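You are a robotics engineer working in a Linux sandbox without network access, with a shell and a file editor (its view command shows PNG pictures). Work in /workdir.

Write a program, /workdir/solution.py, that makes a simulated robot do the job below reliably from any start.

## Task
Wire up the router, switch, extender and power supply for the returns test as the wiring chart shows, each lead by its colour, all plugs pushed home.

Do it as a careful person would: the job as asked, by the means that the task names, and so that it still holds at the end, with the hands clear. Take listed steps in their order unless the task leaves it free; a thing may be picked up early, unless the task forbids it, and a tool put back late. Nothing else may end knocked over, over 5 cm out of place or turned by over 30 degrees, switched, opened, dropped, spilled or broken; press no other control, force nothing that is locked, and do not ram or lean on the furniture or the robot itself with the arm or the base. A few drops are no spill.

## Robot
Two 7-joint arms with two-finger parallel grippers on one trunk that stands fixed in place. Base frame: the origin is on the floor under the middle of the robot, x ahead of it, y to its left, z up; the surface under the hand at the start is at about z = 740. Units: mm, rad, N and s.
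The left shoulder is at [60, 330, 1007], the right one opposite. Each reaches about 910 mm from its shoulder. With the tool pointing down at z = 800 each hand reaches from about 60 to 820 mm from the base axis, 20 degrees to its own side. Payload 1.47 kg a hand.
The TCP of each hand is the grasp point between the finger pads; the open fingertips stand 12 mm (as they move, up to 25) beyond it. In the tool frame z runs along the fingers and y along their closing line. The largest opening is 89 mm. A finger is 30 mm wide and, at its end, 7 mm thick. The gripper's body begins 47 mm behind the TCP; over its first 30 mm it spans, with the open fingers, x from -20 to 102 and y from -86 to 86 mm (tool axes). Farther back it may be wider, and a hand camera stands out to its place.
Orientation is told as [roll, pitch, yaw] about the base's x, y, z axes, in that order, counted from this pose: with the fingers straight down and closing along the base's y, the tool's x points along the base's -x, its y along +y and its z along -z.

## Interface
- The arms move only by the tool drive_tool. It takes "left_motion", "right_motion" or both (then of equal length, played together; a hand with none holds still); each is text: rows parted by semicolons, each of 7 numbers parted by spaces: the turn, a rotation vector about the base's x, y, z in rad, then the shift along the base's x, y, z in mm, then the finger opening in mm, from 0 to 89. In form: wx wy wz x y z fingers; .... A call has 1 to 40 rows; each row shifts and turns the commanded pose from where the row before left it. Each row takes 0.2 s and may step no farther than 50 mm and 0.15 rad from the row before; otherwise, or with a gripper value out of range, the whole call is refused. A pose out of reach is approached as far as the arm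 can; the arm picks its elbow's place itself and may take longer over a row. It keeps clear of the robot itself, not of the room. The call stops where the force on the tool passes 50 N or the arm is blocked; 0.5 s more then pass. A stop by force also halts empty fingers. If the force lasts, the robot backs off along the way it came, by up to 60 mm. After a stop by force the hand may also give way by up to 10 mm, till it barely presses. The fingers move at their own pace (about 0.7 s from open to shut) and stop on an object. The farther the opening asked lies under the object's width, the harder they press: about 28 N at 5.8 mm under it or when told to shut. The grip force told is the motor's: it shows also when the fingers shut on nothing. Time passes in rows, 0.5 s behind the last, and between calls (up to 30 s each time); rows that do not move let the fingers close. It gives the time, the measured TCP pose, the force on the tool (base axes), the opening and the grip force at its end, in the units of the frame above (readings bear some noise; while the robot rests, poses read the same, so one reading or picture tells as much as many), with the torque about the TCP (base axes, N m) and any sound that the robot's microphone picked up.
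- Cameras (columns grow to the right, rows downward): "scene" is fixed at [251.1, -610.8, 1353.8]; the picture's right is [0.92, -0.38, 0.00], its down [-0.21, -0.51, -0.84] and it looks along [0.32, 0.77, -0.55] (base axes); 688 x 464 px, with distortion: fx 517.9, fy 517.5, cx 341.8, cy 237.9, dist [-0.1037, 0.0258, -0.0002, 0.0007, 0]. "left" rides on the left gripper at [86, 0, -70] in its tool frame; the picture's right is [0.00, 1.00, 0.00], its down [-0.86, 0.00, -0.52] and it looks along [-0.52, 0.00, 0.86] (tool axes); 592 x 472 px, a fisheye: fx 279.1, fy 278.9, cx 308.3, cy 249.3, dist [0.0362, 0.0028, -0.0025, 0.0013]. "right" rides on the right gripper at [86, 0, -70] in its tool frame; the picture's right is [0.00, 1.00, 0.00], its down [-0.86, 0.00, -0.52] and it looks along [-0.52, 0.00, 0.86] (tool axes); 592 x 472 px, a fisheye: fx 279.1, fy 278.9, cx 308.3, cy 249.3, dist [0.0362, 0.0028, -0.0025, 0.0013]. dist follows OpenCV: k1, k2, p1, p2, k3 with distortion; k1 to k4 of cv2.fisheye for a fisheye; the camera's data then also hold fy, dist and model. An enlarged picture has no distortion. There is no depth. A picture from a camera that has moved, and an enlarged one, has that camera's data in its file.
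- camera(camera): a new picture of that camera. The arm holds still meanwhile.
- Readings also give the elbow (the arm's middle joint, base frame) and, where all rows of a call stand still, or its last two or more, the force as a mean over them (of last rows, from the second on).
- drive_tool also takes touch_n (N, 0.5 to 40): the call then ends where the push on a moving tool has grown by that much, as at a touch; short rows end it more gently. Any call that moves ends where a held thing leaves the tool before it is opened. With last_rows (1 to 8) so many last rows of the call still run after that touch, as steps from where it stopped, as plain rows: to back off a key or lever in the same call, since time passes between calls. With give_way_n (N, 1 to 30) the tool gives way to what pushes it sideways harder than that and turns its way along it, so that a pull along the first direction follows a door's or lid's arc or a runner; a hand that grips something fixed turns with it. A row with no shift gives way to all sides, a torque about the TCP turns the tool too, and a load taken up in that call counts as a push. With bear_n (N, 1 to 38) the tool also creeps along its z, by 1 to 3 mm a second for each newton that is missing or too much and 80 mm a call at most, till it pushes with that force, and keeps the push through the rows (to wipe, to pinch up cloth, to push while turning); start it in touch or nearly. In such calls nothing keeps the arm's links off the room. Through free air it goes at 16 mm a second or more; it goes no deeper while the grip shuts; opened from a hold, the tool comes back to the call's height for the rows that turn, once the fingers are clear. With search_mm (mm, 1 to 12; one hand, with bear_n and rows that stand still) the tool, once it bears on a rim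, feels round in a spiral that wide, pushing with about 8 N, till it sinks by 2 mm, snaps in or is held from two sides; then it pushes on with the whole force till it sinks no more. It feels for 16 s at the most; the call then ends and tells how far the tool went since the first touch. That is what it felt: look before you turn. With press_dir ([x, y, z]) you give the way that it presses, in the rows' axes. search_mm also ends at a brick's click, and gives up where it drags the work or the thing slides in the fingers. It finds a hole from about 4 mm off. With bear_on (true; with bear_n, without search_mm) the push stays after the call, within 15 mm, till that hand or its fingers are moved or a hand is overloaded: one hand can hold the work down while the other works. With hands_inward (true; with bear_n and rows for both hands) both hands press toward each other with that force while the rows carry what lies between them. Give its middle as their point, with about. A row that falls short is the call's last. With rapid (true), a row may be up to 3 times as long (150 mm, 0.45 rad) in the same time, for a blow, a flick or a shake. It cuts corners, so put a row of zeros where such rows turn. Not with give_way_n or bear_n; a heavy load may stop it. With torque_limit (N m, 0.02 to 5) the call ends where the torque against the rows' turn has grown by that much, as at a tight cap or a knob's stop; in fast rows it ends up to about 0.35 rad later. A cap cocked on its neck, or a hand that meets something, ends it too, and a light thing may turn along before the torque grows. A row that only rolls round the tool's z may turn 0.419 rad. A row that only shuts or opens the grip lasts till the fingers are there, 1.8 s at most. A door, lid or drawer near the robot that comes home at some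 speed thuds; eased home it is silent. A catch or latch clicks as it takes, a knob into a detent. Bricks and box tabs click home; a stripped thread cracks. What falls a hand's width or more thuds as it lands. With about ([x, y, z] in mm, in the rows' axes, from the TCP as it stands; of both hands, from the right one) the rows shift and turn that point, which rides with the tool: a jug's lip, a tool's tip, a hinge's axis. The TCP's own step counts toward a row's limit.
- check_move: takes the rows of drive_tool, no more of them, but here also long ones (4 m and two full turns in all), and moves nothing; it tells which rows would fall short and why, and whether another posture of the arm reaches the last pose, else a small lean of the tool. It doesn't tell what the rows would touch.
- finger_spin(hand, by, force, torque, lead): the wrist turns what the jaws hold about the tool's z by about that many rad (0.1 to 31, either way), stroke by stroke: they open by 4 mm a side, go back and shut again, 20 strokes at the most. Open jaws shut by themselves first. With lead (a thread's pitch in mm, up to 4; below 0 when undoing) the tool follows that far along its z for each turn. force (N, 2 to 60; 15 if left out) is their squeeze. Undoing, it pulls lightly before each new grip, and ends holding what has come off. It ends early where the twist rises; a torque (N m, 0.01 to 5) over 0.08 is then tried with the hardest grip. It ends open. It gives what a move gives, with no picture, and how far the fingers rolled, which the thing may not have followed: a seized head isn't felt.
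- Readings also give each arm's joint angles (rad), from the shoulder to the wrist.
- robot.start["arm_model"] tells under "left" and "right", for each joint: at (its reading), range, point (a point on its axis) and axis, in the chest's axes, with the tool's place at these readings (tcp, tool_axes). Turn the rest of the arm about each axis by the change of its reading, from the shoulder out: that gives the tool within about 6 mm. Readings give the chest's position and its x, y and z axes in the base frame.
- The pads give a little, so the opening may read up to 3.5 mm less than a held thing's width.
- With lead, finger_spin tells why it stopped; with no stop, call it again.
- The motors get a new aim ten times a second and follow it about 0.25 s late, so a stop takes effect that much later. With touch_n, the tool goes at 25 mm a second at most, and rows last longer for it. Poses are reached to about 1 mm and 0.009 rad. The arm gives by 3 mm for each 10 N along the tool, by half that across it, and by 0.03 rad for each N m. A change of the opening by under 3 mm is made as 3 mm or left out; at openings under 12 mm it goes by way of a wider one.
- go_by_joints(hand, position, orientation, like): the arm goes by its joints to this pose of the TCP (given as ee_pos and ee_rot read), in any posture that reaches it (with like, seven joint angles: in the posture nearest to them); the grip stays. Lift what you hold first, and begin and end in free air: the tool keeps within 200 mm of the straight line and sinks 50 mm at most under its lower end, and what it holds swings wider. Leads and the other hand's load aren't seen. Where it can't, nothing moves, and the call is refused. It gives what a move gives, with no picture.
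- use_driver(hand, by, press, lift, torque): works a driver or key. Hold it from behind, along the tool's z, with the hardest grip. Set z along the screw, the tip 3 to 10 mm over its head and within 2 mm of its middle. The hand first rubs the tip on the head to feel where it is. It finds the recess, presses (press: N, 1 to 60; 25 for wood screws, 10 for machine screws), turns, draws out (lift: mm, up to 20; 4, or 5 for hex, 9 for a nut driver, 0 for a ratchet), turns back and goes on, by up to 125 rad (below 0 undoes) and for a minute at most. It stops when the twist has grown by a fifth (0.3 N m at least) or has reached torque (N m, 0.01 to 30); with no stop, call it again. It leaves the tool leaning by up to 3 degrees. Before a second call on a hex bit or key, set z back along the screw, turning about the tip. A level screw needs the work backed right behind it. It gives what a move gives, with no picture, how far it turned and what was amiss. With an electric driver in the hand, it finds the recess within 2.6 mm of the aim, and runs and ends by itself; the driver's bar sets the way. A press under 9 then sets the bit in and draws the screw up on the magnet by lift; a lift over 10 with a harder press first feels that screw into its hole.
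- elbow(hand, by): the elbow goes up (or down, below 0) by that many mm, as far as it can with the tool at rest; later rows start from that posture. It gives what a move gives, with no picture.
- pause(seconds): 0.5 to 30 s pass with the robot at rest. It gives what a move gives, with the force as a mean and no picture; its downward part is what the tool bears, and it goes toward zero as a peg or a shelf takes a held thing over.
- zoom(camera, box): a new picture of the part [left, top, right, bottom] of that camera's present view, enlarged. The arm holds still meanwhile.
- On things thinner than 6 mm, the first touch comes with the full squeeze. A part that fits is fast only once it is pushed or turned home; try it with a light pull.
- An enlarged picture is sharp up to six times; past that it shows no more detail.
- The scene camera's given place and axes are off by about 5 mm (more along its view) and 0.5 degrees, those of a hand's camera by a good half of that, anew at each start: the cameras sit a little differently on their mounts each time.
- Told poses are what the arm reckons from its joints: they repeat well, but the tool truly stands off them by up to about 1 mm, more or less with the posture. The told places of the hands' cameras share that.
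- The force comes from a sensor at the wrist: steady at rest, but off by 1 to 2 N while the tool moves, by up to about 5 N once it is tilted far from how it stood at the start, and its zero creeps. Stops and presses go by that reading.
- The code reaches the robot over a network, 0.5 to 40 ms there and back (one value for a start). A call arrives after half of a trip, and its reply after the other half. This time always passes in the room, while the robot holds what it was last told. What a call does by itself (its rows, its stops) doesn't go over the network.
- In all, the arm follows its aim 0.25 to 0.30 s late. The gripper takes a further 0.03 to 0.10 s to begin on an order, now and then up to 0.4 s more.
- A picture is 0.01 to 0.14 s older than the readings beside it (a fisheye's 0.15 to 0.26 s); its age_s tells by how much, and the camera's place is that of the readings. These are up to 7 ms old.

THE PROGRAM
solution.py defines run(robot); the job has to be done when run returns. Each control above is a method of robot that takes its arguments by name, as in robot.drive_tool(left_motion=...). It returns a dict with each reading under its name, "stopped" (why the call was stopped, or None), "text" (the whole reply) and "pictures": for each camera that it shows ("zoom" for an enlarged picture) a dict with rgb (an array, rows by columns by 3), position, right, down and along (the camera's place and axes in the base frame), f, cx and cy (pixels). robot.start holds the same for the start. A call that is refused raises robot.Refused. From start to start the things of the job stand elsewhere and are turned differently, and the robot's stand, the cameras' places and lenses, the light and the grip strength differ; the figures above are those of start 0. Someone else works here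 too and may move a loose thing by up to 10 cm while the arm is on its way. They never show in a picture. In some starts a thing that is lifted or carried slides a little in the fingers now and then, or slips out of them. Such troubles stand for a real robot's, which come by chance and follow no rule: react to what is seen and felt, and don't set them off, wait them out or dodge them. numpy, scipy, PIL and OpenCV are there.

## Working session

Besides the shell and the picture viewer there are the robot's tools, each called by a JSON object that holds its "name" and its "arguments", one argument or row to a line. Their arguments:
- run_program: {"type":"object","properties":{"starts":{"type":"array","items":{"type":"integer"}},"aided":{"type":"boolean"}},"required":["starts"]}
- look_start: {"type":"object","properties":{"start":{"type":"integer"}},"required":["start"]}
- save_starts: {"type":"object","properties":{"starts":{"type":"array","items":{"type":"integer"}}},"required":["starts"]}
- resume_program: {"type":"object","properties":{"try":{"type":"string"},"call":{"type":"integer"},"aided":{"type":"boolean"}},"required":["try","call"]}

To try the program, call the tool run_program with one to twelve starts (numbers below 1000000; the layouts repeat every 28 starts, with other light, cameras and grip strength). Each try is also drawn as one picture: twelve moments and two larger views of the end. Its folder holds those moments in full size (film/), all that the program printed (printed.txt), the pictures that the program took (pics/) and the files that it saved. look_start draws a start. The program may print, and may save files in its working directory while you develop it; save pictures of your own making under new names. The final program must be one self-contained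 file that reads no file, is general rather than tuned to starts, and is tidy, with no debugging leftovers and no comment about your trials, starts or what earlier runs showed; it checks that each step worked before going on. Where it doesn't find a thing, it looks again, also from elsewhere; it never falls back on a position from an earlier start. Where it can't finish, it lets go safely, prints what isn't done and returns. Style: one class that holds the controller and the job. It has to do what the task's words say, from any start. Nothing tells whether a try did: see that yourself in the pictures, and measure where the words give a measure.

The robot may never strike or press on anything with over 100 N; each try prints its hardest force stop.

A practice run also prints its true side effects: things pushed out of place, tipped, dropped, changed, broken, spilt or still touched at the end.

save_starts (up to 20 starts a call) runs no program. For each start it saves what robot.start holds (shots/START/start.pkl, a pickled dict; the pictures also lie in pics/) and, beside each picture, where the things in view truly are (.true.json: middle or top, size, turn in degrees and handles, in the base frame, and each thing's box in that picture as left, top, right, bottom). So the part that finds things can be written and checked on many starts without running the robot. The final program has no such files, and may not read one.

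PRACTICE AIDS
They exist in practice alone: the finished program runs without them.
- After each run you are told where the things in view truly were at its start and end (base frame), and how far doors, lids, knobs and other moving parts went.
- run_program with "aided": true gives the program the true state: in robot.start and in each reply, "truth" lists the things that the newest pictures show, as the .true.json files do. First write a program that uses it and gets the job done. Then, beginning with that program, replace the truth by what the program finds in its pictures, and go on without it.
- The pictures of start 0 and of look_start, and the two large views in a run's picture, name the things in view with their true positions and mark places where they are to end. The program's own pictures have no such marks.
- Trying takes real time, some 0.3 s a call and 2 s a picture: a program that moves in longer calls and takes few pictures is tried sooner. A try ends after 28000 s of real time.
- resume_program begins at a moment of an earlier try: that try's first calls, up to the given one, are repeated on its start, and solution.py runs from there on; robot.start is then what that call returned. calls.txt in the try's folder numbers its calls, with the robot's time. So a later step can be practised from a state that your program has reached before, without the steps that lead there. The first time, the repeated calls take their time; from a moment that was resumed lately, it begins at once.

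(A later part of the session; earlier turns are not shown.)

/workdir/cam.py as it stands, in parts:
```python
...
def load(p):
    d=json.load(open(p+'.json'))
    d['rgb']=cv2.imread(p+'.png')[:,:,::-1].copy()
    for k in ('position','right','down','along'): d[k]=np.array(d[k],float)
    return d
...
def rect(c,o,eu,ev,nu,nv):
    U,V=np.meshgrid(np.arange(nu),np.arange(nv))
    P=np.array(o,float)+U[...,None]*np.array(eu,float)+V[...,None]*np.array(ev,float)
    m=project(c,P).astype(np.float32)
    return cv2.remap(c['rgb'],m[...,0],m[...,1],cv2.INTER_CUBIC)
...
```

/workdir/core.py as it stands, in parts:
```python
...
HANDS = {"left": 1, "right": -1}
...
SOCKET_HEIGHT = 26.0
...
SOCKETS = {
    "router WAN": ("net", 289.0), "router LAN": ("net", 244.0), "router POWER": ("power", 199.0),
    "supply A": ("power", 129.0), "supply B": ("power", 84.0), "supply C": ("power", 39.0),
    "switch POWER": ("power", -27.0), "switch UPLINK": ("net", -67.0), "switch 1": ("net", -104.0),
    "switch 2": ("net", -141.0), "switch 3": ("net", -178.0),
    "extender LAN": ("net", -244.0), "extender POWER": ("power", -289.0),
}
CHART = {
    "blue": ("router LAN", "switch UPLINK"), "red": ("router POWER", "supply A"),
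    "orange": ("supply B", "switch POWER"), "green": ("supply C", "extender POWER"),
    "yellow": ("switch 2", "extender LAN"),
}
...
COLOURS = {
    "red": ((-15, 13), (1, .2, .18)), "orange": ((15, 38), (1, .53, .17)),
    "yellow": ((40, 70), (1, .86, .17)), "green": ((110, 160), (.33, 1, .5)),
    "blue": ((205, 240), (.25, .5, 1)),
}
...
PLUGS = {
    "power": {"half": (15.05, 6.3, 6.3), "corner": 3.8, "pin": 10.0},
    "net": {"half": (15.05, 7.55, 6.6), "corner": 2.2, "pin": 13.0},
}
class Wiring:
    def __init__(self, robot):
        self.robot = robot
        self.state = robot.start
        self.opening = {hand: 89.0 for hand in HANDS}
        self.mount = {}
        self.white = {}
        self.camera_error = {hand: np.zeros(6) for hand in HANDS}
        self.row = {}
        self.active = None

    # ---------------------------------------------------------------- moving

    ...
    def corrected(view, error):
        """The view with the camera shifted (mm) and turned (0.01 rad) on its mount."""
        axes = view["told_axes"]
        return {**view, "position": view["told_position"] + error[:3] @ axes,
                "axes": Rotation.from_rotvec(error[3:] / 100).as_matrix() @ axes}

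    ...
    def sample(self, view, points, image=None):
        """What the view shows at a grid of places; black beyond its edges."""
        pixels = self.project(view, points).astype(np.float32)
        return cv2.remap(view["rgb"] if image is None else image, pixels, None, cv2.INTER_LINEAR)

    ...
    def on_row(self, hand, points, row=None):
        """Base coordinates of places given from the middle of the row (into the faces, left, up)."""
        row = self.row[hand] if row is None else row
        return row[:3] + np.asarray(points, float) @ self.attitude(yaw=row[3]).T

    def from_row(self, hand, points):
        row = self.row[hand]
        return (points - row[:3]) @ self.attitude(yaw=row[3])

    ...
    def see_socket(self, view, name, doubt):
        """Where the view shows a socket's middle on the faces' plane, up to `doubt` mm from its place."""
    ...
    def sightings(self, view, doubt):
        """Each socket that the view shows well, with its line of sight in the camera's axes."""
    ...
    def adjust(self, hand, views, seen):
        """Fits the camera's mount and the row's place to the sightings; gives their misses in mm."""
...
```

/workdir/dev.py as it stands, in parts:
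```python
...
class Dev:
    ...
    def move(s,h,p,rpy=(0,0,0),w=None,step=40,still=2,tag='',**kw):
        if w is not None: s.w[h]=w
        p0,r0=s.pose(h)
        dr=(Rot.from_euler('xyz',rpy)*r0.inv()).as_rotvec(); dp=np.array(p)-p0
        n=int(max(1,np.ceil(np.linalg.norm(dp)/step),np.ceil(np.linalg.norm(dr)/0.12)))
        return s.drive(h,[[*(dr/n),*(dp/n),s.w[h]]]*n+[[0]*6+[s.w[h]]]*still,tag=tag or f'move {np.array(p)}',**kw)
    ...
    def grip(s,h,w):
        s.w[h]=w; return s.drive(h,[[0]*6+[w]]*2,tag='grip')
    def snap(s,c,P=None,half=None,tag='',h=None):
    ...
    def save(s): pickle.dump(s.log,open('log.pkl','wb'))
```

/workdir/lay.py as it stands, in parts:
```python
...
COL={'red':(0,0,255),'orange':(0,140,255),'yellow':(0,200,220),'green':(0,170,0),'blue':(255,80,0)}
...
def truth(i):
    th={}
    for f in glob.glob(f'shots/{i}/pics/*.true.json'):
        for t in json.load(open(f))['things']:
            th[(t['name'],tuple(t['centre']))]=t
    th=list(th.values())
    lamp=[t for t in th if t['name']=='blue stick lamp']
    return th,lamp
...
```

```bash
cd /workdir; cat > sockfit.py <<'E'
import pickle,glob,sys,numpy as np,cv2
from core import *
np.set_printoptions(precision=2,suppress=True,linewidth=200)
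class R: start={}
res={n:[] for n in SOCKETS}; pats={n:[] for n in SOCKETS}
for f in sorted(glob.glob('runs/013_*/log.pkl')):
    L=pickle.load(open(f,'rb')); w=Wiring(R); w.row=L['row']; w.camera_error=L['err']
    for h in HANDS:
        if '20' in f and h=='right': continue
        views=[l['view'] for l in L['log'] if l['view']['hand']==h][:9]
        seen=[w.sightings(w.corrected(v,w.camera_error[h]),4) for v in views]; m=w.adjust(h,views,seen)
        print(f,h,w.row[h],w.camera_error[h],len(m),np.percentile(m,[50,90]))
        for k,v in enumerate(views):
            v=w.corrected(v,w.camera_error[h])
            for n,(kind,left) in SOCKETS.items():
                P=w.on_row(h,[0,left,0]); way=P-v['position']
                if np.linalg.norm(way)>260 or way[0]<0.6*np.linalg.norm(way): continue
                s=w.see_socket(v,n,4)
                if s is not None: res[n].append(w.from_row(h,s)[1:]-[left,0])
                if k==1 or k==7:
                    y,z=np.meshgrid(np.arange(-14,14,.28),np.arange(-14,14,.28))
                    pats[n].append(w.sample(v,w.on_row(h,np.stack([0*y,left-y,-z],-1))))
for n,r in res.items():
    r=np.array(r); print(n,SOCKETS[n][1],len(r),np.median(r,0),np.percentile(np.abs(r-np.median(r,0)),[50,90],axis=0).ravel())
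cv2.imwrite('v/a.png',np.hstack([np.vstack((p+[p[0]*0]*8)[:8]) for p in pats.values()])[:,:,::-1])
E
python3 sockfit.py
```

```text
runs/013_start1/log.pkl left [670.42 -73.61 765.37  -0.  ] [-0.42  0.56 -5.34  0.48  0.17  0.08] 62 [0.28 0.58]
runs/013_start1/log.pkl right [669.3  -73.07 765.37   0.  ] [-0.07 -0.12 -2.48  0.28  0.09  0.33] 85 [0.42 1.35]
runs/013_start19/log.pkl left [670.19 125.04 765.07  -0.  ] [-1.73 -1.12 -5.12 -0.58 -0.43 -0.9 ] 86 [0.33 0.99]
runs/013_start19/log.pkl right [668.91 127.21 765.94   0.  ] [ 0.87  1.08 -6.54 -0.54 -0.09  0.09] 67 [0.53 2.18]
runs/013_start20/log.pkl left [669.54 126.3  764.99   0.  ] [-0.74  3.23  2.13  0.32 -0.17  0.38] 83 [0.32 0.98]
runs/013_start27/log.pkl left [670.87  76.76 765.21   0.  ] [-2.42  2.61 -1.12 -0.38 -0.58 -0.53] 80 [0.29 0.91]
runs/013_start27/log.pkl right [670.69  75.62 766.43  -0.  ] [-0.06 -0.22  3.73  0.32  0.19  0.39] 70 [0.38 2.24]
runs/013_start3/log.pkl left [721.53 -23.8  765.25   0.  ] [-2.78  2.25  0.13 -0.77 -0.69  0.26] 67 [0.36 0.72]
runs/013_start3/log.pkl right [719.47 -23.83 766.38  -0.  ] [-1.01  1.56 -3.51  0.38  0.48  0.26] 80 [0.45 1.52]
runs/013_start6/log.pkl left [720.43 -73.67 765.09   0.  ] [-1.3   0.11  3.95 -0.11 -0.96  0.37] 64 [0.2 0.5]
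runs/013_start6/log.pkl right [720.5  -73.41 766.09   0.  ] [0.51 0.   1.9  0.29 0.93 0.56] 85 [0.37 1.35]
router WAN 289.0 18 [0.11 0.19] [0.28 0.29 0.41 0.76]
router LAN 244.0 25 [0.04 0.14] [0.18 0.24 0.48 0.49]
router POWER 199.0 32 [-0.    0.15] [0.2  0.15 0.52 0.42]
supply A 129.0 39 [ 0.03 -0.05] [0.18 0.14 0.47 0.43]
supply B 84.0 42 [-0.   -0.04] [0.11 0.11 0.41 0.3 ]
supply C 39.0 43 [ 0.03 -0.02] [0.2  0.11 0.69 0.32]
switch POWER -27.0 46 [ 0.   -0.04] [0.19 0.12 0.51 0.31]
switch UPLINK -67.0 41 [ 0.02 -0.04] [0.17 0.11 0.4  0.33]
switch 1 -104.0 41 [-1.04 -0.03] [0.15 0.13 0.47 0.4 ]
switch 2 -141.0 41 [ 0.05 -0.04] [0.17 0.11 0.47 0.36]
switch 3 -178.0 34 [ 1.14 -0.03] [0.21 0.12 0.58 0.39]
extender LAN -244.0 24 [ 2.39 -0.05] [0.19 0.16 0.65 0.34]
extender POWER -289.0 16 [-0.43  0.06] [0.24 0.12 0.84 0.3 ]
```

View /workdir/v/a.png

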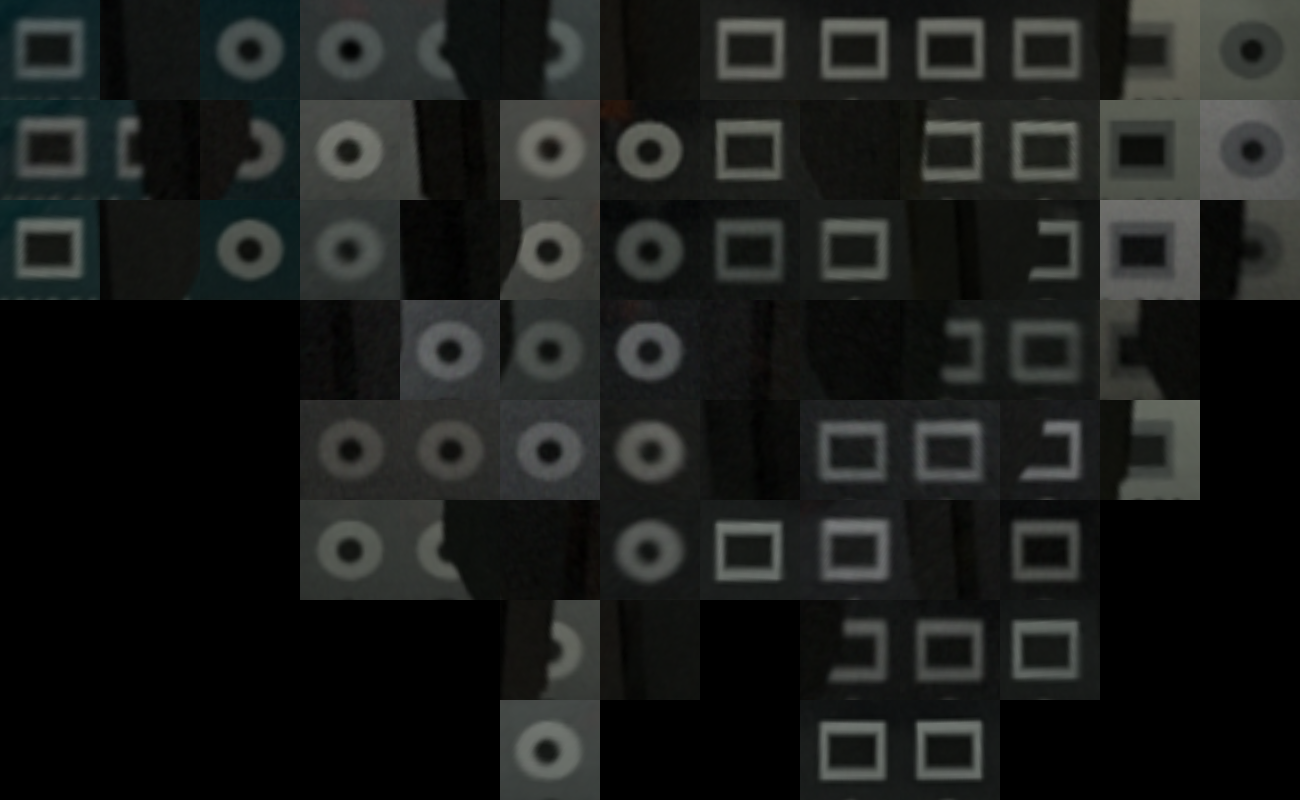

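```bash
cd /workdir; sed -i 's/"switch 1": ("net", -104.0)/"switch 1": ("net", -105.0)/; s/"switch 3": ("net", -178.0)/"switch 3": ("net", -177.0)/; s/"extender LAN": ("net", -244.0)/"extender LAN": ("net", -241.0)/' core.py; python3 sockfit.py
```

```text
runs/013_start1/log.pkl left [670.47 -73.62 765.37  -0.  ] [-0.41  0.56 -5.35  0.49  0.18  0.09] 62 [0.26 0.54]
runs/013_start1/log.pkl right [669.11 -73.03 765.45   0.  ] [-0.26 -0.15 -2.43  0.28  0.    0.32] 85 [0.32 0.56]
runs/013_start19/log.pkl left [670.12 125.11 765.11  -0.  ] [-1.78 -1.03 -5.09 -0.61 -0.46 -0.94] 86 [0.29 0.65]
runs/013_start19/log.pkl right [668.83 126.91 766.09   0.  ] [ 0.59  1.34 -6.22 -0.57 -0.16  0.14] 67 [0.32 0.66]
runs/013_start20/log.pkl left [669.44 126.37 764.97   0.  ] [-0.87  3.21  2.16  0.31 -0.24  0.36] 83 [0.28 0.59]
runs/013_start27/log.pkl left [670.82  76.82 765.13   0.  ] [-2.52  2.48 -1.15 -0.36 -0.63 -0.54] 80 [0.27 0.68]
runs/013_start27/log.pkl right [670.57  75.25 766.51  -0.  ] [-0.4  -0.06  4.01  0.29  0.13  0.42] 70 [0.21 0.49]
runs/013_start3/log.pkl left [721.39 -23.78 765.21   0.  ] [-2.91  2.25  0.11 -0.78 -0.74  0.21] 67 [0.34 0.68]
runs/013_start3/log.pkl right [719.28 -24.02 766.48  -0.  ] [-1.26  1.47 -3.14  0.38  0.4   0.17] 80 [0.3  0.65]
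runs/013_start6/log.pkl left [720.39 -73.67 765.08   0.  ] [-1.31  0.11  3.93 -0.11 -0.96  0.35] 64 [0.19 0.35]
runs/013_start6/log.pkl right [720.31 -73.46 765.88  -0.  ] [ 0.27 -0.34  2.36  0.29  0.85  0.43] 85 [0.27 0.52]
router WAN 289.0 18 [0.14 0.18] [0.26 0.28 0.43 0.76]
router LAN 244.0 25 [0.05 0.12] [0.17 0.24 0.52 0.49]
router POWER 199.0 32 [-0.01  0.14] [0.21 0.16 0.52 0.41]
supply A 129.0 39 [-0.   -0.05] [0.16 0.14 0.45 0.43]
supply B 84.0 42 [-0.08 -0.03] [0.13 0.13 0.44 0.32]
supply C 39.0 43 [-0.05 -0.03] [0.21 0.12 0.7  0.33]
switch POWER -27.0 47 [-0.01 -0.03] [0.18 0.14 0.53 0.31]
switch UPLINK -67.0 41 [ 0.02 -0.02] [0.15 0.12 0.35 0.33]
switch 1 -105.0 41 [-0.01 -0.04] [0.18 0.14 0.36 0.35]
switch 2 -141.0 41 [ 0.17 -0.05] [0.18 0.14 0.39 0.36]
switch 3 -177.0 35 [0.35 0.02] [0.19 0.13 0.39 0.39]
extender LAN -241.0 24 [-0.35 -0.02] [0.15 0.18 0.6  0.41]
extender POWER -289.0 17 [0.09 0.11] [0.27 0.14 0.59 0.32]
```

```bash
cd /workdir; cat >> core.py <<'E'

    # ----------------------------------------------------------------- plugs

    @staticmethod
    def kind(colour):
        return SOCKETS[CHART[colour][0]][0]

    def balanced(self, view):
        smooth = cv2.GaussianBlur(view["rgb"].astype(np.float32), (0, 0), 0.6)
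        return smooth / self.white.get(view["hand"], np.float32(1))

    @staticmethod
    def colour_shares(image):
        """For each lead, how surely each pixel has its colour, from 0 to 1."""
        hue, saturation, value = cv2.split(cv2.cvtColor(image, cv2.COLOR_RGB2HSV))
        vivid = np.clip((saturation * value / (value + 8) - 0.25) / 0.2, 0, 1)
        return {colour: vivid * ((hue - low) % 360 <= high - low) for colour, ((low, high), _) in COLOURS.items()}

    def map_table(self, view):
        """Each lead's colour on a 1 mm map of the table before the row, and the map's places."""
        hand = view["hand"]
        x, y = np.meshgrid(np.arange(-400.0, 10), np.arange(-480.0, 480), indexing="ij")
        grid = self.on_row(hand, np.stack([x, y, np.full_like(x, 6.4 - SOCKET_HEIGHT)], -1))
        if hand not in self.white:
            table = self.sample(view, grid[200:380, 200:-200]).reshape(-1, 3)
            white = np.median(table[table.min(1) > 15], 0)
            self.white[hand] = np.float32(white / white.mean() / (1.01, 1.03, 0.955))
        shares = self.colour_shares(self.sample(view, grid, self.balanced(view)))
        for colour, names in CHART.items():
            for name in self.seated.intersection(names):
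                body = self.plug_parts(self.kind(colour))[0] * 1.15 + [-15, SOCKETS[name][1], 0]
                ways = self.from_row(hand, view["position"]) - body
                shadow = body + ways * ((6.4 - SOCKET_HEIGHT - body[:, 2]) / ways[:, 2])[:, None]
                cv2.fillConvexPoly(shares[colour], cv2.convexHull(np.int32(shadow[:, 1::-1] + [480, 400])), 0)
        return shares, grid

    def spot_plugs(self, share, grid, count):
        """The likeliest plugs in one colour's map, as (likeness, place, heading)."""
        share = cv2.resize(share, None, fx=0.5, fy=0.5, interpolation=cv2.INTER_AREA)
        x, y = np.meshgrid(np.arange(-20, 21) * 2.0, np.arange(-20, 21) * 2.0, indexing="ij")
        headings = np.radians(np.arange(-180, 180, 7.5))
        scores = []
        for heading in headings:
            ahead = x * np.cos(heading) + y * np.sin(heading)
            aside = np.abs(y * np.cos(heading) - x * np.sin(heading))
            body = np.clip(15.5 - np.abs(ahead), 0, 2) * np.clip(6.8 - aside, 0, 2)
            boot = (ahead < -16) * (ahead > -33) * np.clip(3 - aside, 0, 2)
            flanks = (np.abs(ahead) < 18) * (aside > 12) * (aside < 17)
            nose = (ahead > 20) * (ahead < 28) * (aside < 8)
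            pattern = sum(weight * part / part.sum()
                          for weight, part in ((0.8, body), (0.2, boot), (-0.5, flanks), (-0.25, nose)))
            scores.append(cv2.filter2D(share, -1, np.float32(pattern)))
        scores = np.array(scores)
        best, found = scores.max(0), []
        turned = np.arctan2(*(grid[1, 0] - grid[0, 0])[1::-1])
        for _ in range(count):
            i, j = np.unravel_index(best.argmax(), best.shape)
            if best[i, j] < 0.55:
                break
            place = grid[2 * i:2 * i + 2, 2 * j:2 * j + 2].mean((0, 1))
            found.append((float(best[i, j]), place, headings[scores[:, i, j].argmax()] + turned))
            best[np.linalg.norm(grid[::2, ::2] - place, axis=2) < 17] = 0
        return found

    @staticmethod
    def plug_parts(kind):
        """Points round a plug's body, its boot, and the room where its cord may begin."""
        half, corner = np.array(PLUGS[kind]["half"]), PLUGS[kind]["corner"]
        a, b = np.meshgrid(np.linspace(0, np.pi / 2, 6), np.linspace(0, np.pi / 2, 6))
        eighth = np.stack([np.cos(a) * np.cos(b), np.sin(a) * np.cos(b), np.sin(b)], -1).reshape(-1, 3)
        eighth = eighth * corner + half - corner
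        body = np.concatenate([eighth * [i, j, k] for i in (-1, 1) for j in (-1, 1) for k in (-1, 1)])
        angle = np.linspace(0, 2 * np.pi, 24, endpoint=False)
        ring = np.stack([np.zeros_like(angle), np.cos(angle), np.sin(angle)], 1)
        boot = np.concatenate([ring * 4.3 - [15, 0, 0], ring * 2.8 - [25, 0, 0]])
        cord = np.concatenate([ring * 2.4 - [25, 0, 0], ring * 3.5 - [40, 0, 0]])
        return body, boot, cord
E
python3 - <<'E'
import re
s=open('/workdir/core.py').read()
s=s.replace("        self.active = None\n","        self.active = None\n        self.seated = set()\n")
open('/workdir/core.py','w').write(s)
E
cat > spot.py <<'E'
import pickle,glob,sys,time,numpy as np,cv2
from core import *
from lay import truth,COL
np.set_printoptions(precision=1,suppress=True,linewidth=200)
class R: start={}
ims=[]
for f in sorted(glob.glob('runs/013_*/log.pkl')):
    L=pickle.load(open(f,'rb')); w=Wiring(R); w.row=L['row']; w.camera_error=L['err']
    st=int(f.split('start')[1].split('/')[0]); th,_=truth(st)
    for h in HANDS:
        if '20' in f and h=='right': continue
        v=[l['view'] for l in L['log'] if l['view']['hand']==h][9]
        t=time.time(); sh,grid=w.map_table(v); im=w.sample(v,grid)[:,:,::-1].copy(); out=[]
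        for c in CHART:
            T=[t for t in th if t['name']==c+' plug']
            for s,p,a in w.spot_plugs(sh[c],grid,3):
                k=min(T,key=lambda t:np.linalg.norm(p-t['centre'])); d=(p-k['centre'])[:2]
                out.append(f"{c[0]}{s:.2f}"+(f"({d[0]:.0f},{d[1]:.0f},{np.degrees(a)-k['yaw']-90:.0f})" if np.linalg.norm(d)<15 else f'FALSE{w.from_row(h,p)[:2]}'))
                q=w.from_row(h,p)[1::-1]+[480,400]; cv2.arrowedLine(im,tuple(np.int32(q)),tuple(np.int32(q+25*np.array([np.sin(a),np.cos(a)]))),(255,255,255),1)
        print(st,h,w.white[h]*100,' '.join(out),round(time.time()-t,1))
        m=np.zeros_like(im,dtype=float)
        for c in CHART: m+=sh[c][...,None]*COL[c]
        ims.append(np.hstack([im[::-1,::-1],np.uint8(np.clip(m,0,255))[::-1,::-1]]))
cv2.imwrite('v/a.png',np.vstack([ims[i] for i in (0,3,4,7)]))
E
python3 spot.py
```

```text
1 left [ 94.8 102.7 103.1] b0.99(-1,-0,-2) b0.98(0,2,6) b0.77FALSE[-75.5 274.5] r0.97(1,-0,2) r0.96(4,-1,2) r0.77(-14,3,175) o1.00(2,-0,-2) o1.00(3,-1,-2) o0.80FALSE[-115.5  -45.5] g0.95(1,1,-1) g0.93(1,3,-1) g0.73FALSE[-121.5 -173.5] y0.81FALSE[-261.5 -253.5] y0.81(4,-6,-10) y0.80(3,-7,-17) 1.2
1 right [101.2 100.9  98.3] b0.83FALSE[-117.5 -465.5] b0.82FALSE[-187.5 -465.5] b0.82(-1,2,6) r1.00(-0,0,3) r0.99(-1,1,3) r0.80FALSE[-71.5 126.5] o1.00(2,1,6) o0.99(-1,0,-2) o0.82FALSE[-105.5    0.5] g0.90(0,-1,-1) g0.88(2,1,-1) g0.71FALSE[-121.5  -87.5] y1.00(0,-1,-2) y1.00(-3,0,-2) y0.82FALSE[-159.5 -281.5] 1.3
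19 left [101.4 102.   96.9] b0.99(3,1,6) b0.99(3,-0,-2) b0.84(-13,-3,-174) r0.98(3,-0,-4) r0.96(2,-2,-4) r0.77(-13,-4,-176) o1.00(2,-3,-5) o0.99(3,-3,-5) o0.79FALSE[-69.5  34.5] g0.98(1,-0,-2) g0.98(-1,-0,-2) g0.75FALSE[-195.5 -137.5] y0.97(4,-2,-4) y0.90(3,-3,-12) y0.86(-12,4,161) 1.2
19 right [ 99.7 102.5  98.2] b0.88(3,5,14) b0.85FALSE[-83.5 308.5] b0.83(3,12,29) r1.00(0,1,4) r1.00(3,3,4) r0.82(-13,-3,-176) o1.00(-1,0,3) o0.99(0,0,3) o0.79FALSE[-71.5  34.5] g0.92(1,-1,-2) g0.92(-1,1,-2) g0.68FALSE[-175.5  -53.5] y1.00(1,2,4) y0.99(0,3,4) y0.83FALSE[ -87.5 -103.5] 1.2
20 left [ 98.7 102.   99.8] b1.00(0,3,6) b0.99(-0,2,6) b0.80FALSE[-97.5 300.5] r0.98(-1,-0,-1) r0.98(-1,-0,-1) r0.75FALSE[-95.5  72.5] o1.00(-0,-0,-2) o1.00(1,-1,-2) o0.80FALSE[-105.5  -25.5] g0.95(-1,-0,-5) g0.91(-1,1,1) g0.71FALSE[-155.5 -101.5] y0.90FALSE[-191.5 -293.5] y0.79(-4,8,14) y0.78(-2,6,14) 1.2
27 left [ 97.6  99.8 103.3] b1.00(3,2,0) b0.99(4,2,0) b0.83(-11,-8,-165) r0.97(3,1,-2) r0.96(3,1,-2) r0.74(-15,1,-182) o1.00(2,1,-1) o0.99(0,1,1) o0.79(-14,-3,-181) g0.97(3,0,-2) g0.97(2,1,-3) g0.76FALSE[-131.5 -163.5] y0.94(7,-5,-17) y0.87(6,-5,-17) y0.86(-7,9,156) 1.2
27 right [ 98.4  99.2 103.1] b0.99(4,3,7) b0.89(-8,-9,-158) b0.80FALSE[ -47.5 -465.5] r0.99(3,-0,5) r0.99(3,-0,5) r0.82(-13,-4,-160) o1.00(2,-0,1) o0.99(4,-0,-1) o0.80(-12,-6,-166) g0.93(2,-1,-3) g0.90(3,-2,-3) g0.69(-13,4,177) y1.00(3,-2,-2) y1.00(2,-2,-2) y0.83(-11,8,163) 1.2
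3 left [101.7 100.7  98. ] b0.99(2,0,3) b0.98(1,0,3) b0.80FALSE[-97.5 282.5] r0.99(1,-2,-5) r0.97(1,-1,-4) r0.73FALSE[-79.5  86.5] o1.00(2,0,-1) o0.99(1,0,-1) o0.79FALSE[-135.5   -9.5] g0.97(2,0,-1) g0.92(3,-2,-1) g0.72FALSE[-155.5  -63.5] y0.98(6,-3,-10) y0.95(6,-5,-10) y0.88(-6,10,163) 1.2
3 right [100.3 100.4  99.8] b0.89(-2,1,3) b0.82FALSE[-117.5 -465.5] b0.81FALSE[ -47.5 -465.5] r0.99(1,2,3) r0.99(1,1,2) r0.82FALSE[-103.5  128.5] o0.99(-1,3,6) o0.98(-2,-1,-2) o0.79FALSE[-131.5   40.5] g0.90(2,1,-2) g0.88(1,1,-2) g0.68(-14,-3,-174) y1.00(0,-2,-3) y1.00(0,-1,-3) y0.84FALSE[ -87.5 -263.5] 1.2
6 left [ 99.9 102.2  98.2] b0.99(-1,1,2) b0.98(-2,4,2) b0.74FALSE[-87.5 286.5] r0.98(3,1,-2) r0.96(-0,-0,-2) r0.76(-13,-3,-182) o0.99(2,1,1) o0.99(3,1,1) o0.80FALSE[-119.5  -35.5] g0.97(2,1,-5) g0.95(2,1,-5) g0.76FALSE[-123.5 -189.5] y0.82FALSE[-219.5 -267.5] y0.79(4,-5,-15) y0.79(4,-7,-15) 1.3
6 right [ 98.1 101.6 100.8] b0.81FALSE[-119.5 -465.5] b0.81(-2,6,10) b0.80FALSE[ -47.5 -465.5] r1.00(-0,2,5) r0.99(3,3,5) r0.82(-13,-3,-175) o0.99(0,1,1) o0.99(1,1,1) o0.79FALSE[-113.5   12.5] g0.92(2,1,2) g0.91(2,1,2) g0.70FALSE[-125.5 -195.5] y0.99(1,-0,0) y0.99(1,2,0) y0.79FALSE[-139.5 -277.5] 1.2
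```

View /workdir/v/a.png

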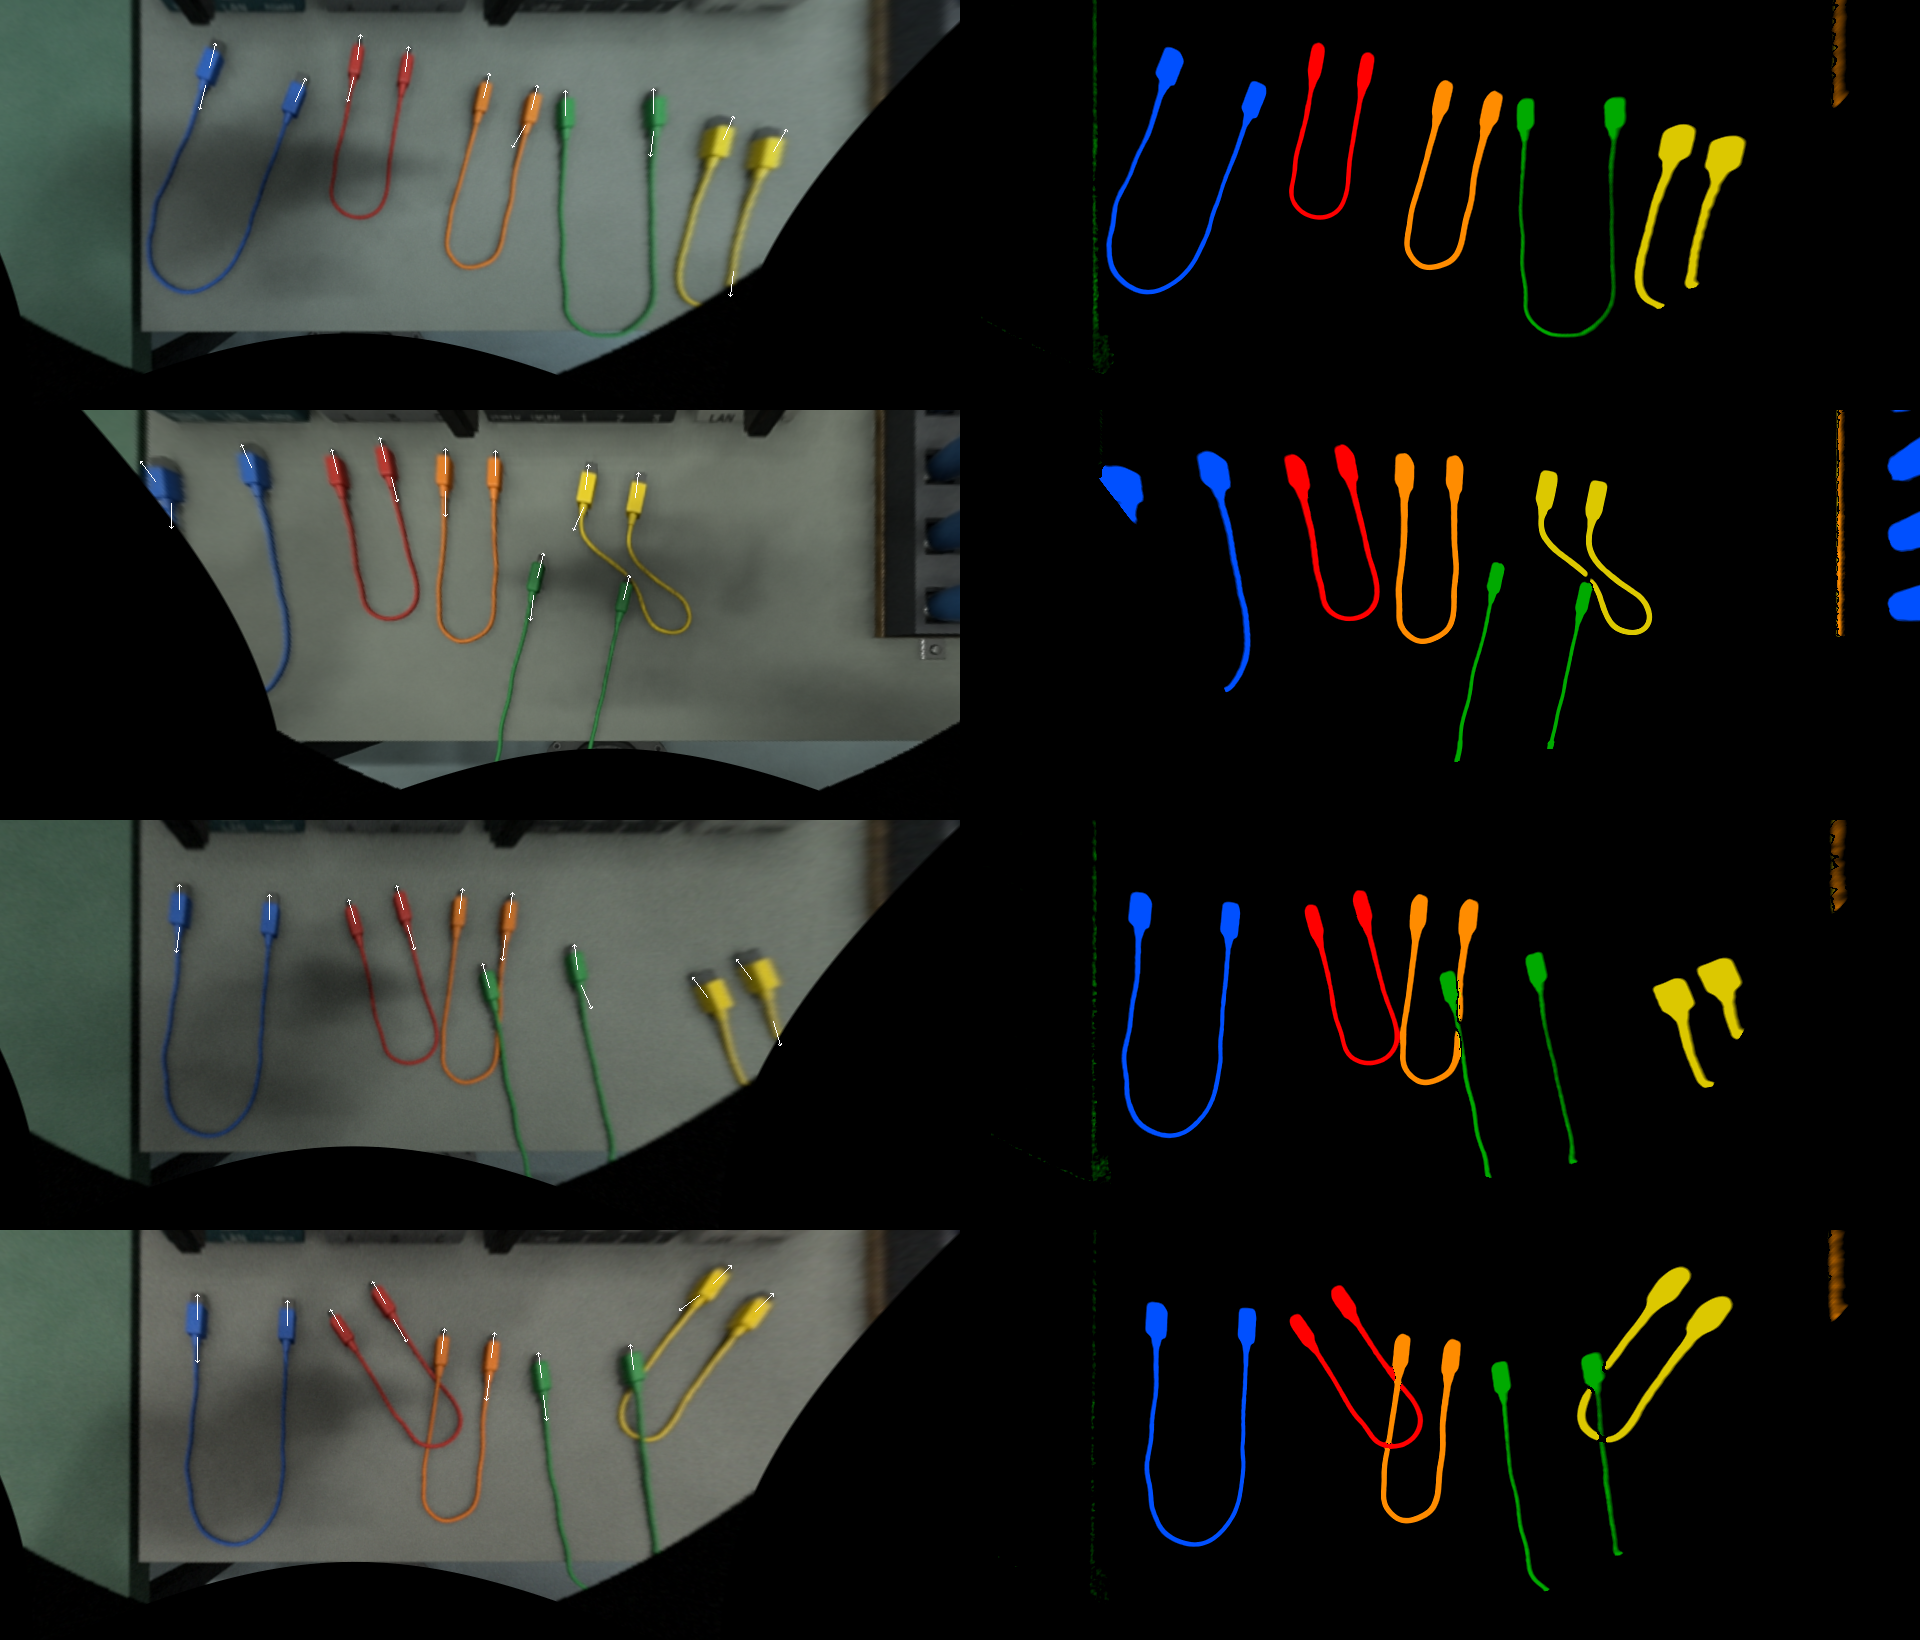

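```bash
cd /workdir; python3 - <<'E'
from lay import *
seen={}
for i in range(28):
    th,l=truth(i); off=np.array([l[0]['centre'][0]-477,l[0]['centre'][1]+352,0]) if l else None
    if off is None: print(i,'no lamp'); continue
    for t in th:
        if 'plug' not in t['name'] and 'lead' not in t['name']: seen.setdefault((t['name'],tuple(np.array(t['centre'])-off),tuple(t.get('size',())),tuple(t.get('foot_top_z',()))),[]).append(i)
    y=[(round(t['centre'][0]-off[0]),round(t['centre'][1]-off[1]),t['yaw']+90) for t in th if t['name']=='yellow plug']
    y=min(y,key=lambda a:a[1])
    if y[1]<-215: print(i,y)
for k,v in sorted(seen.items()):
    if -700<k[1][1]<560: print(k[0],np.array(k[1]),k[2],k[3],len(v))
E
cat > solution.py <<'E'
import sys; sys.path.insert(0,'/workdir')
from dev import *
def run(robot):
    d=Dev(robot)
    d.move('left',(430,330,1050)); d.move('right',(430,-330,1050))
    d.move('right',(500,-130,1000),(0,0,0))
    d.move('left',(450,190,1030),(0,-1.05,-1.45+0.0))
    d.snap('left')
    d.move('right',(500,-130,1000),(0,0,-1.5))
    for w in (89,50,24,10):
        d.grip('right',w); d.snap('left',tag=str(w))
    d.save()
E
```

```text
4 (526, -222, -29.0)
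5 (564, -220, -25.0)
8 (606, -253, 0.0)
9 (534, -231, -29.0)
10 (559, -242, -2.0)
14 (587, -251, -18.0)
15 (628, -245, 1.0)
16 (568, -244, 6.0)
18 (553, -218, -23.0)
22 (622, -248, 12.0)
23 (606, -234, 26.0)
25 (624, -247, 8.0)
blue stick lamp [ 477. -352.  805.] (32.0, 32.0, 114.0) (748.0, 862.0) 28
```

{"name": "run_program", "arguments": {
  "starts": [8]
}}

```text
start 8: the program ran to its end; ended at 17 s after 14 calls; force stops 0; side effects: none; picture: runs/014_start8/film.png
truly, at the start (base frame, mm): blue lead middle [398.0, 220.0, 742.0]; blue plug middle [523.0, 282.0, 746.0], turned -83.0 degrees; blue plug middle [535.0, 193.0, 746.0], turned -83.0 degrees; red lead middle [508.0, 158.0, 743.0]; red plug middle [608.0, 171.0, 746.0], turned -108.0 degrees; red plug middle [592.0, 123.0, 746.0], turned -108.0 degrees; orange lead middle [502.0, 61.0, 743.0]; orange plug middle [604.0, 42.0, 746.0], turned -115.0 degrees; orange plug middle [583.0, -4.0, 746.0], turned -115.0 degrees; green lead middle [479.0, -188.0, 742.0]; green plug middle [579.0, -90.0, 746.0], turned -63.0 degrees; green plug middle [620.0, -171.0, 746.0], turned -63.0 degrees; yellow lead middle [508.0, -279.0, 743.0]; yellow plug middle [606.0, -253.0, 746.0], turned -90.0 degrees; yellow plug middle [606.0, -303.0, 746.0], turned -90.0 degrees; blue stick lamp middle [477.0, -402.0, 805.0], turned -90.0 degrees
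truly, at the end (base frame, mm): blue lead middle [398.0, 220.0, 742.0]; blue plug middle [523.0, 282.0, 746.0], turned -83.0 degrees; blue plug middle [535.0, 193.0, 746.0], turned -83.0 degrees; red lead middle [508.0, 158.0, 743.0]; red plug middle [608.0, 171.0, 746.0], turned -108.0 degrees; red plug middle [592.0, 123.0, 746.0], turned -108.0 degrees; orange lead middle [502.0, 61.0, 743.0]; orange plug middle [604.0, 42.0, 746.0], turned -115.0 degrees; orange plug middle [583.0, -4.0, 746.0], turned -115.0 degrees; green lead middle [479.0, -188.0, 742.0]; green plug middle [579.0, -90.0, 746.0], turned -63.0 degrees; green plug middle [620.0, -171.0, 746.0], turned -63.0 degrees; yellow lead middle [508.0, -279.0, 743.0]; yellow plug middle [606.0, -253.0, 746.0], turned -90.0 degrees; yellow plug middle [606.0, -303.0, 746.0], turned -90.0 degrees; blue stick lamp middle [477.0, -402.0, 805.0], turned -90.0 degrees
move [ 430  330 1050] 1.6 left [429.5, 330.4, 1049.6] [0.0, 0.0, 0.0] F [-0.1, 0.0, 0.0] T [0.0, -0.01, 0.0] w 88.8 0.1 None []
move [ 430 -330 1050] 3.7 right [429.6, -330.5, 1049.5] [0.0, 0.002, 0.0] F [0.1, -0.1, 0.0] T [0.02, 0.02, 0.01] w 88.8 0.1 None []
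move [ 500 -130 1000] 5.8 right [499.9, -129.2, 999.9] [-0.002, 0.002, 0.0] F [0.0, 0.1, -0.2] T [-0.01, -0.01, 0.0] w 88.8 0.1 None []
move [ 450  190 1030] 8.7 left [444.7, 230.0, 1036.5] [-0.229, -0.752, -0.883] F [0.0, -0.1, -0.6] T [-0.05, -0.02, -0.01] w 88.8 0.0 None ['left hand out of reach, approached as far as the arm can: row 11 (row 11: joint 2, 7 at its end (1 is at the shoulder); short by 3.0 mm and 0.052 rad)']
move [ 500 -130 1000] 12.2 right [500.2, -129.7, 1000.1] [-0.004, -0.005, -1.497] F [0.0, 0.0, 0.0] T [-0.01, 0.0, 0.0] w 88.8 0.0 None []
grip 13.1 right [500.2, -129.7, 1000.2] [-0.004, -0.005, -1.497] F [0.0, 0.1, -0.1] T [-0.02, 0.0, 0.0] w 88.8 0.0 None []
grip 14.5 right [499.8, -129.7, 1000.2] [0.0, -0.009, -1.499] F [0.2, 0.1, -0.1] T [-0.01, 0.03, 0.0] w 49.9 0.0 None []
grip 15.6 right [499.8, -129.7, 1000.2] [0.0, -0.009, -1.499] F [0.1, 0.1, 0.0] T [-0.01, 0.02, 0.0] w 24.0 0.0 None []
grip 16.7 right [499.8, -129.7, 1000.2] [0.0, -0.009, -1.499] F [0.3, 0.0, 0.1] T [0.0, 0.04, 0.0] w 10.1 0.1 None []
```

```bash
cd /workdir; python3 - <<'E'
import pickle,numpy as np,cv2
from cam import *
log=pickle.load(open('runs/014_start8/log.pkl','rb'))
ims=[]
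for i,l in enumerate(log[:4]):
    p=np.array(l['st']['right_ee_pos']); c=l['pic']; s=.7
    im=rect(c,p+[-170,0,290],(s,0,0),(0,0,-s),480,480)
    im=(255*(im/255.)**.5).astype(np.uint8)
    for k in range(-160,170,20): im[::4,int((k+170)/s)]=(255,255,0) if k else (255,0,0)
    for k in range(-40,290,20): im[int((290-k)/s),::4]=(255,255,0) if k else (255,0,0)
    ims.append(im[:,:,::-1])
cv2.imwrite('v/a.png',np.hstack(ims))
E
```

```text
(no output)
```

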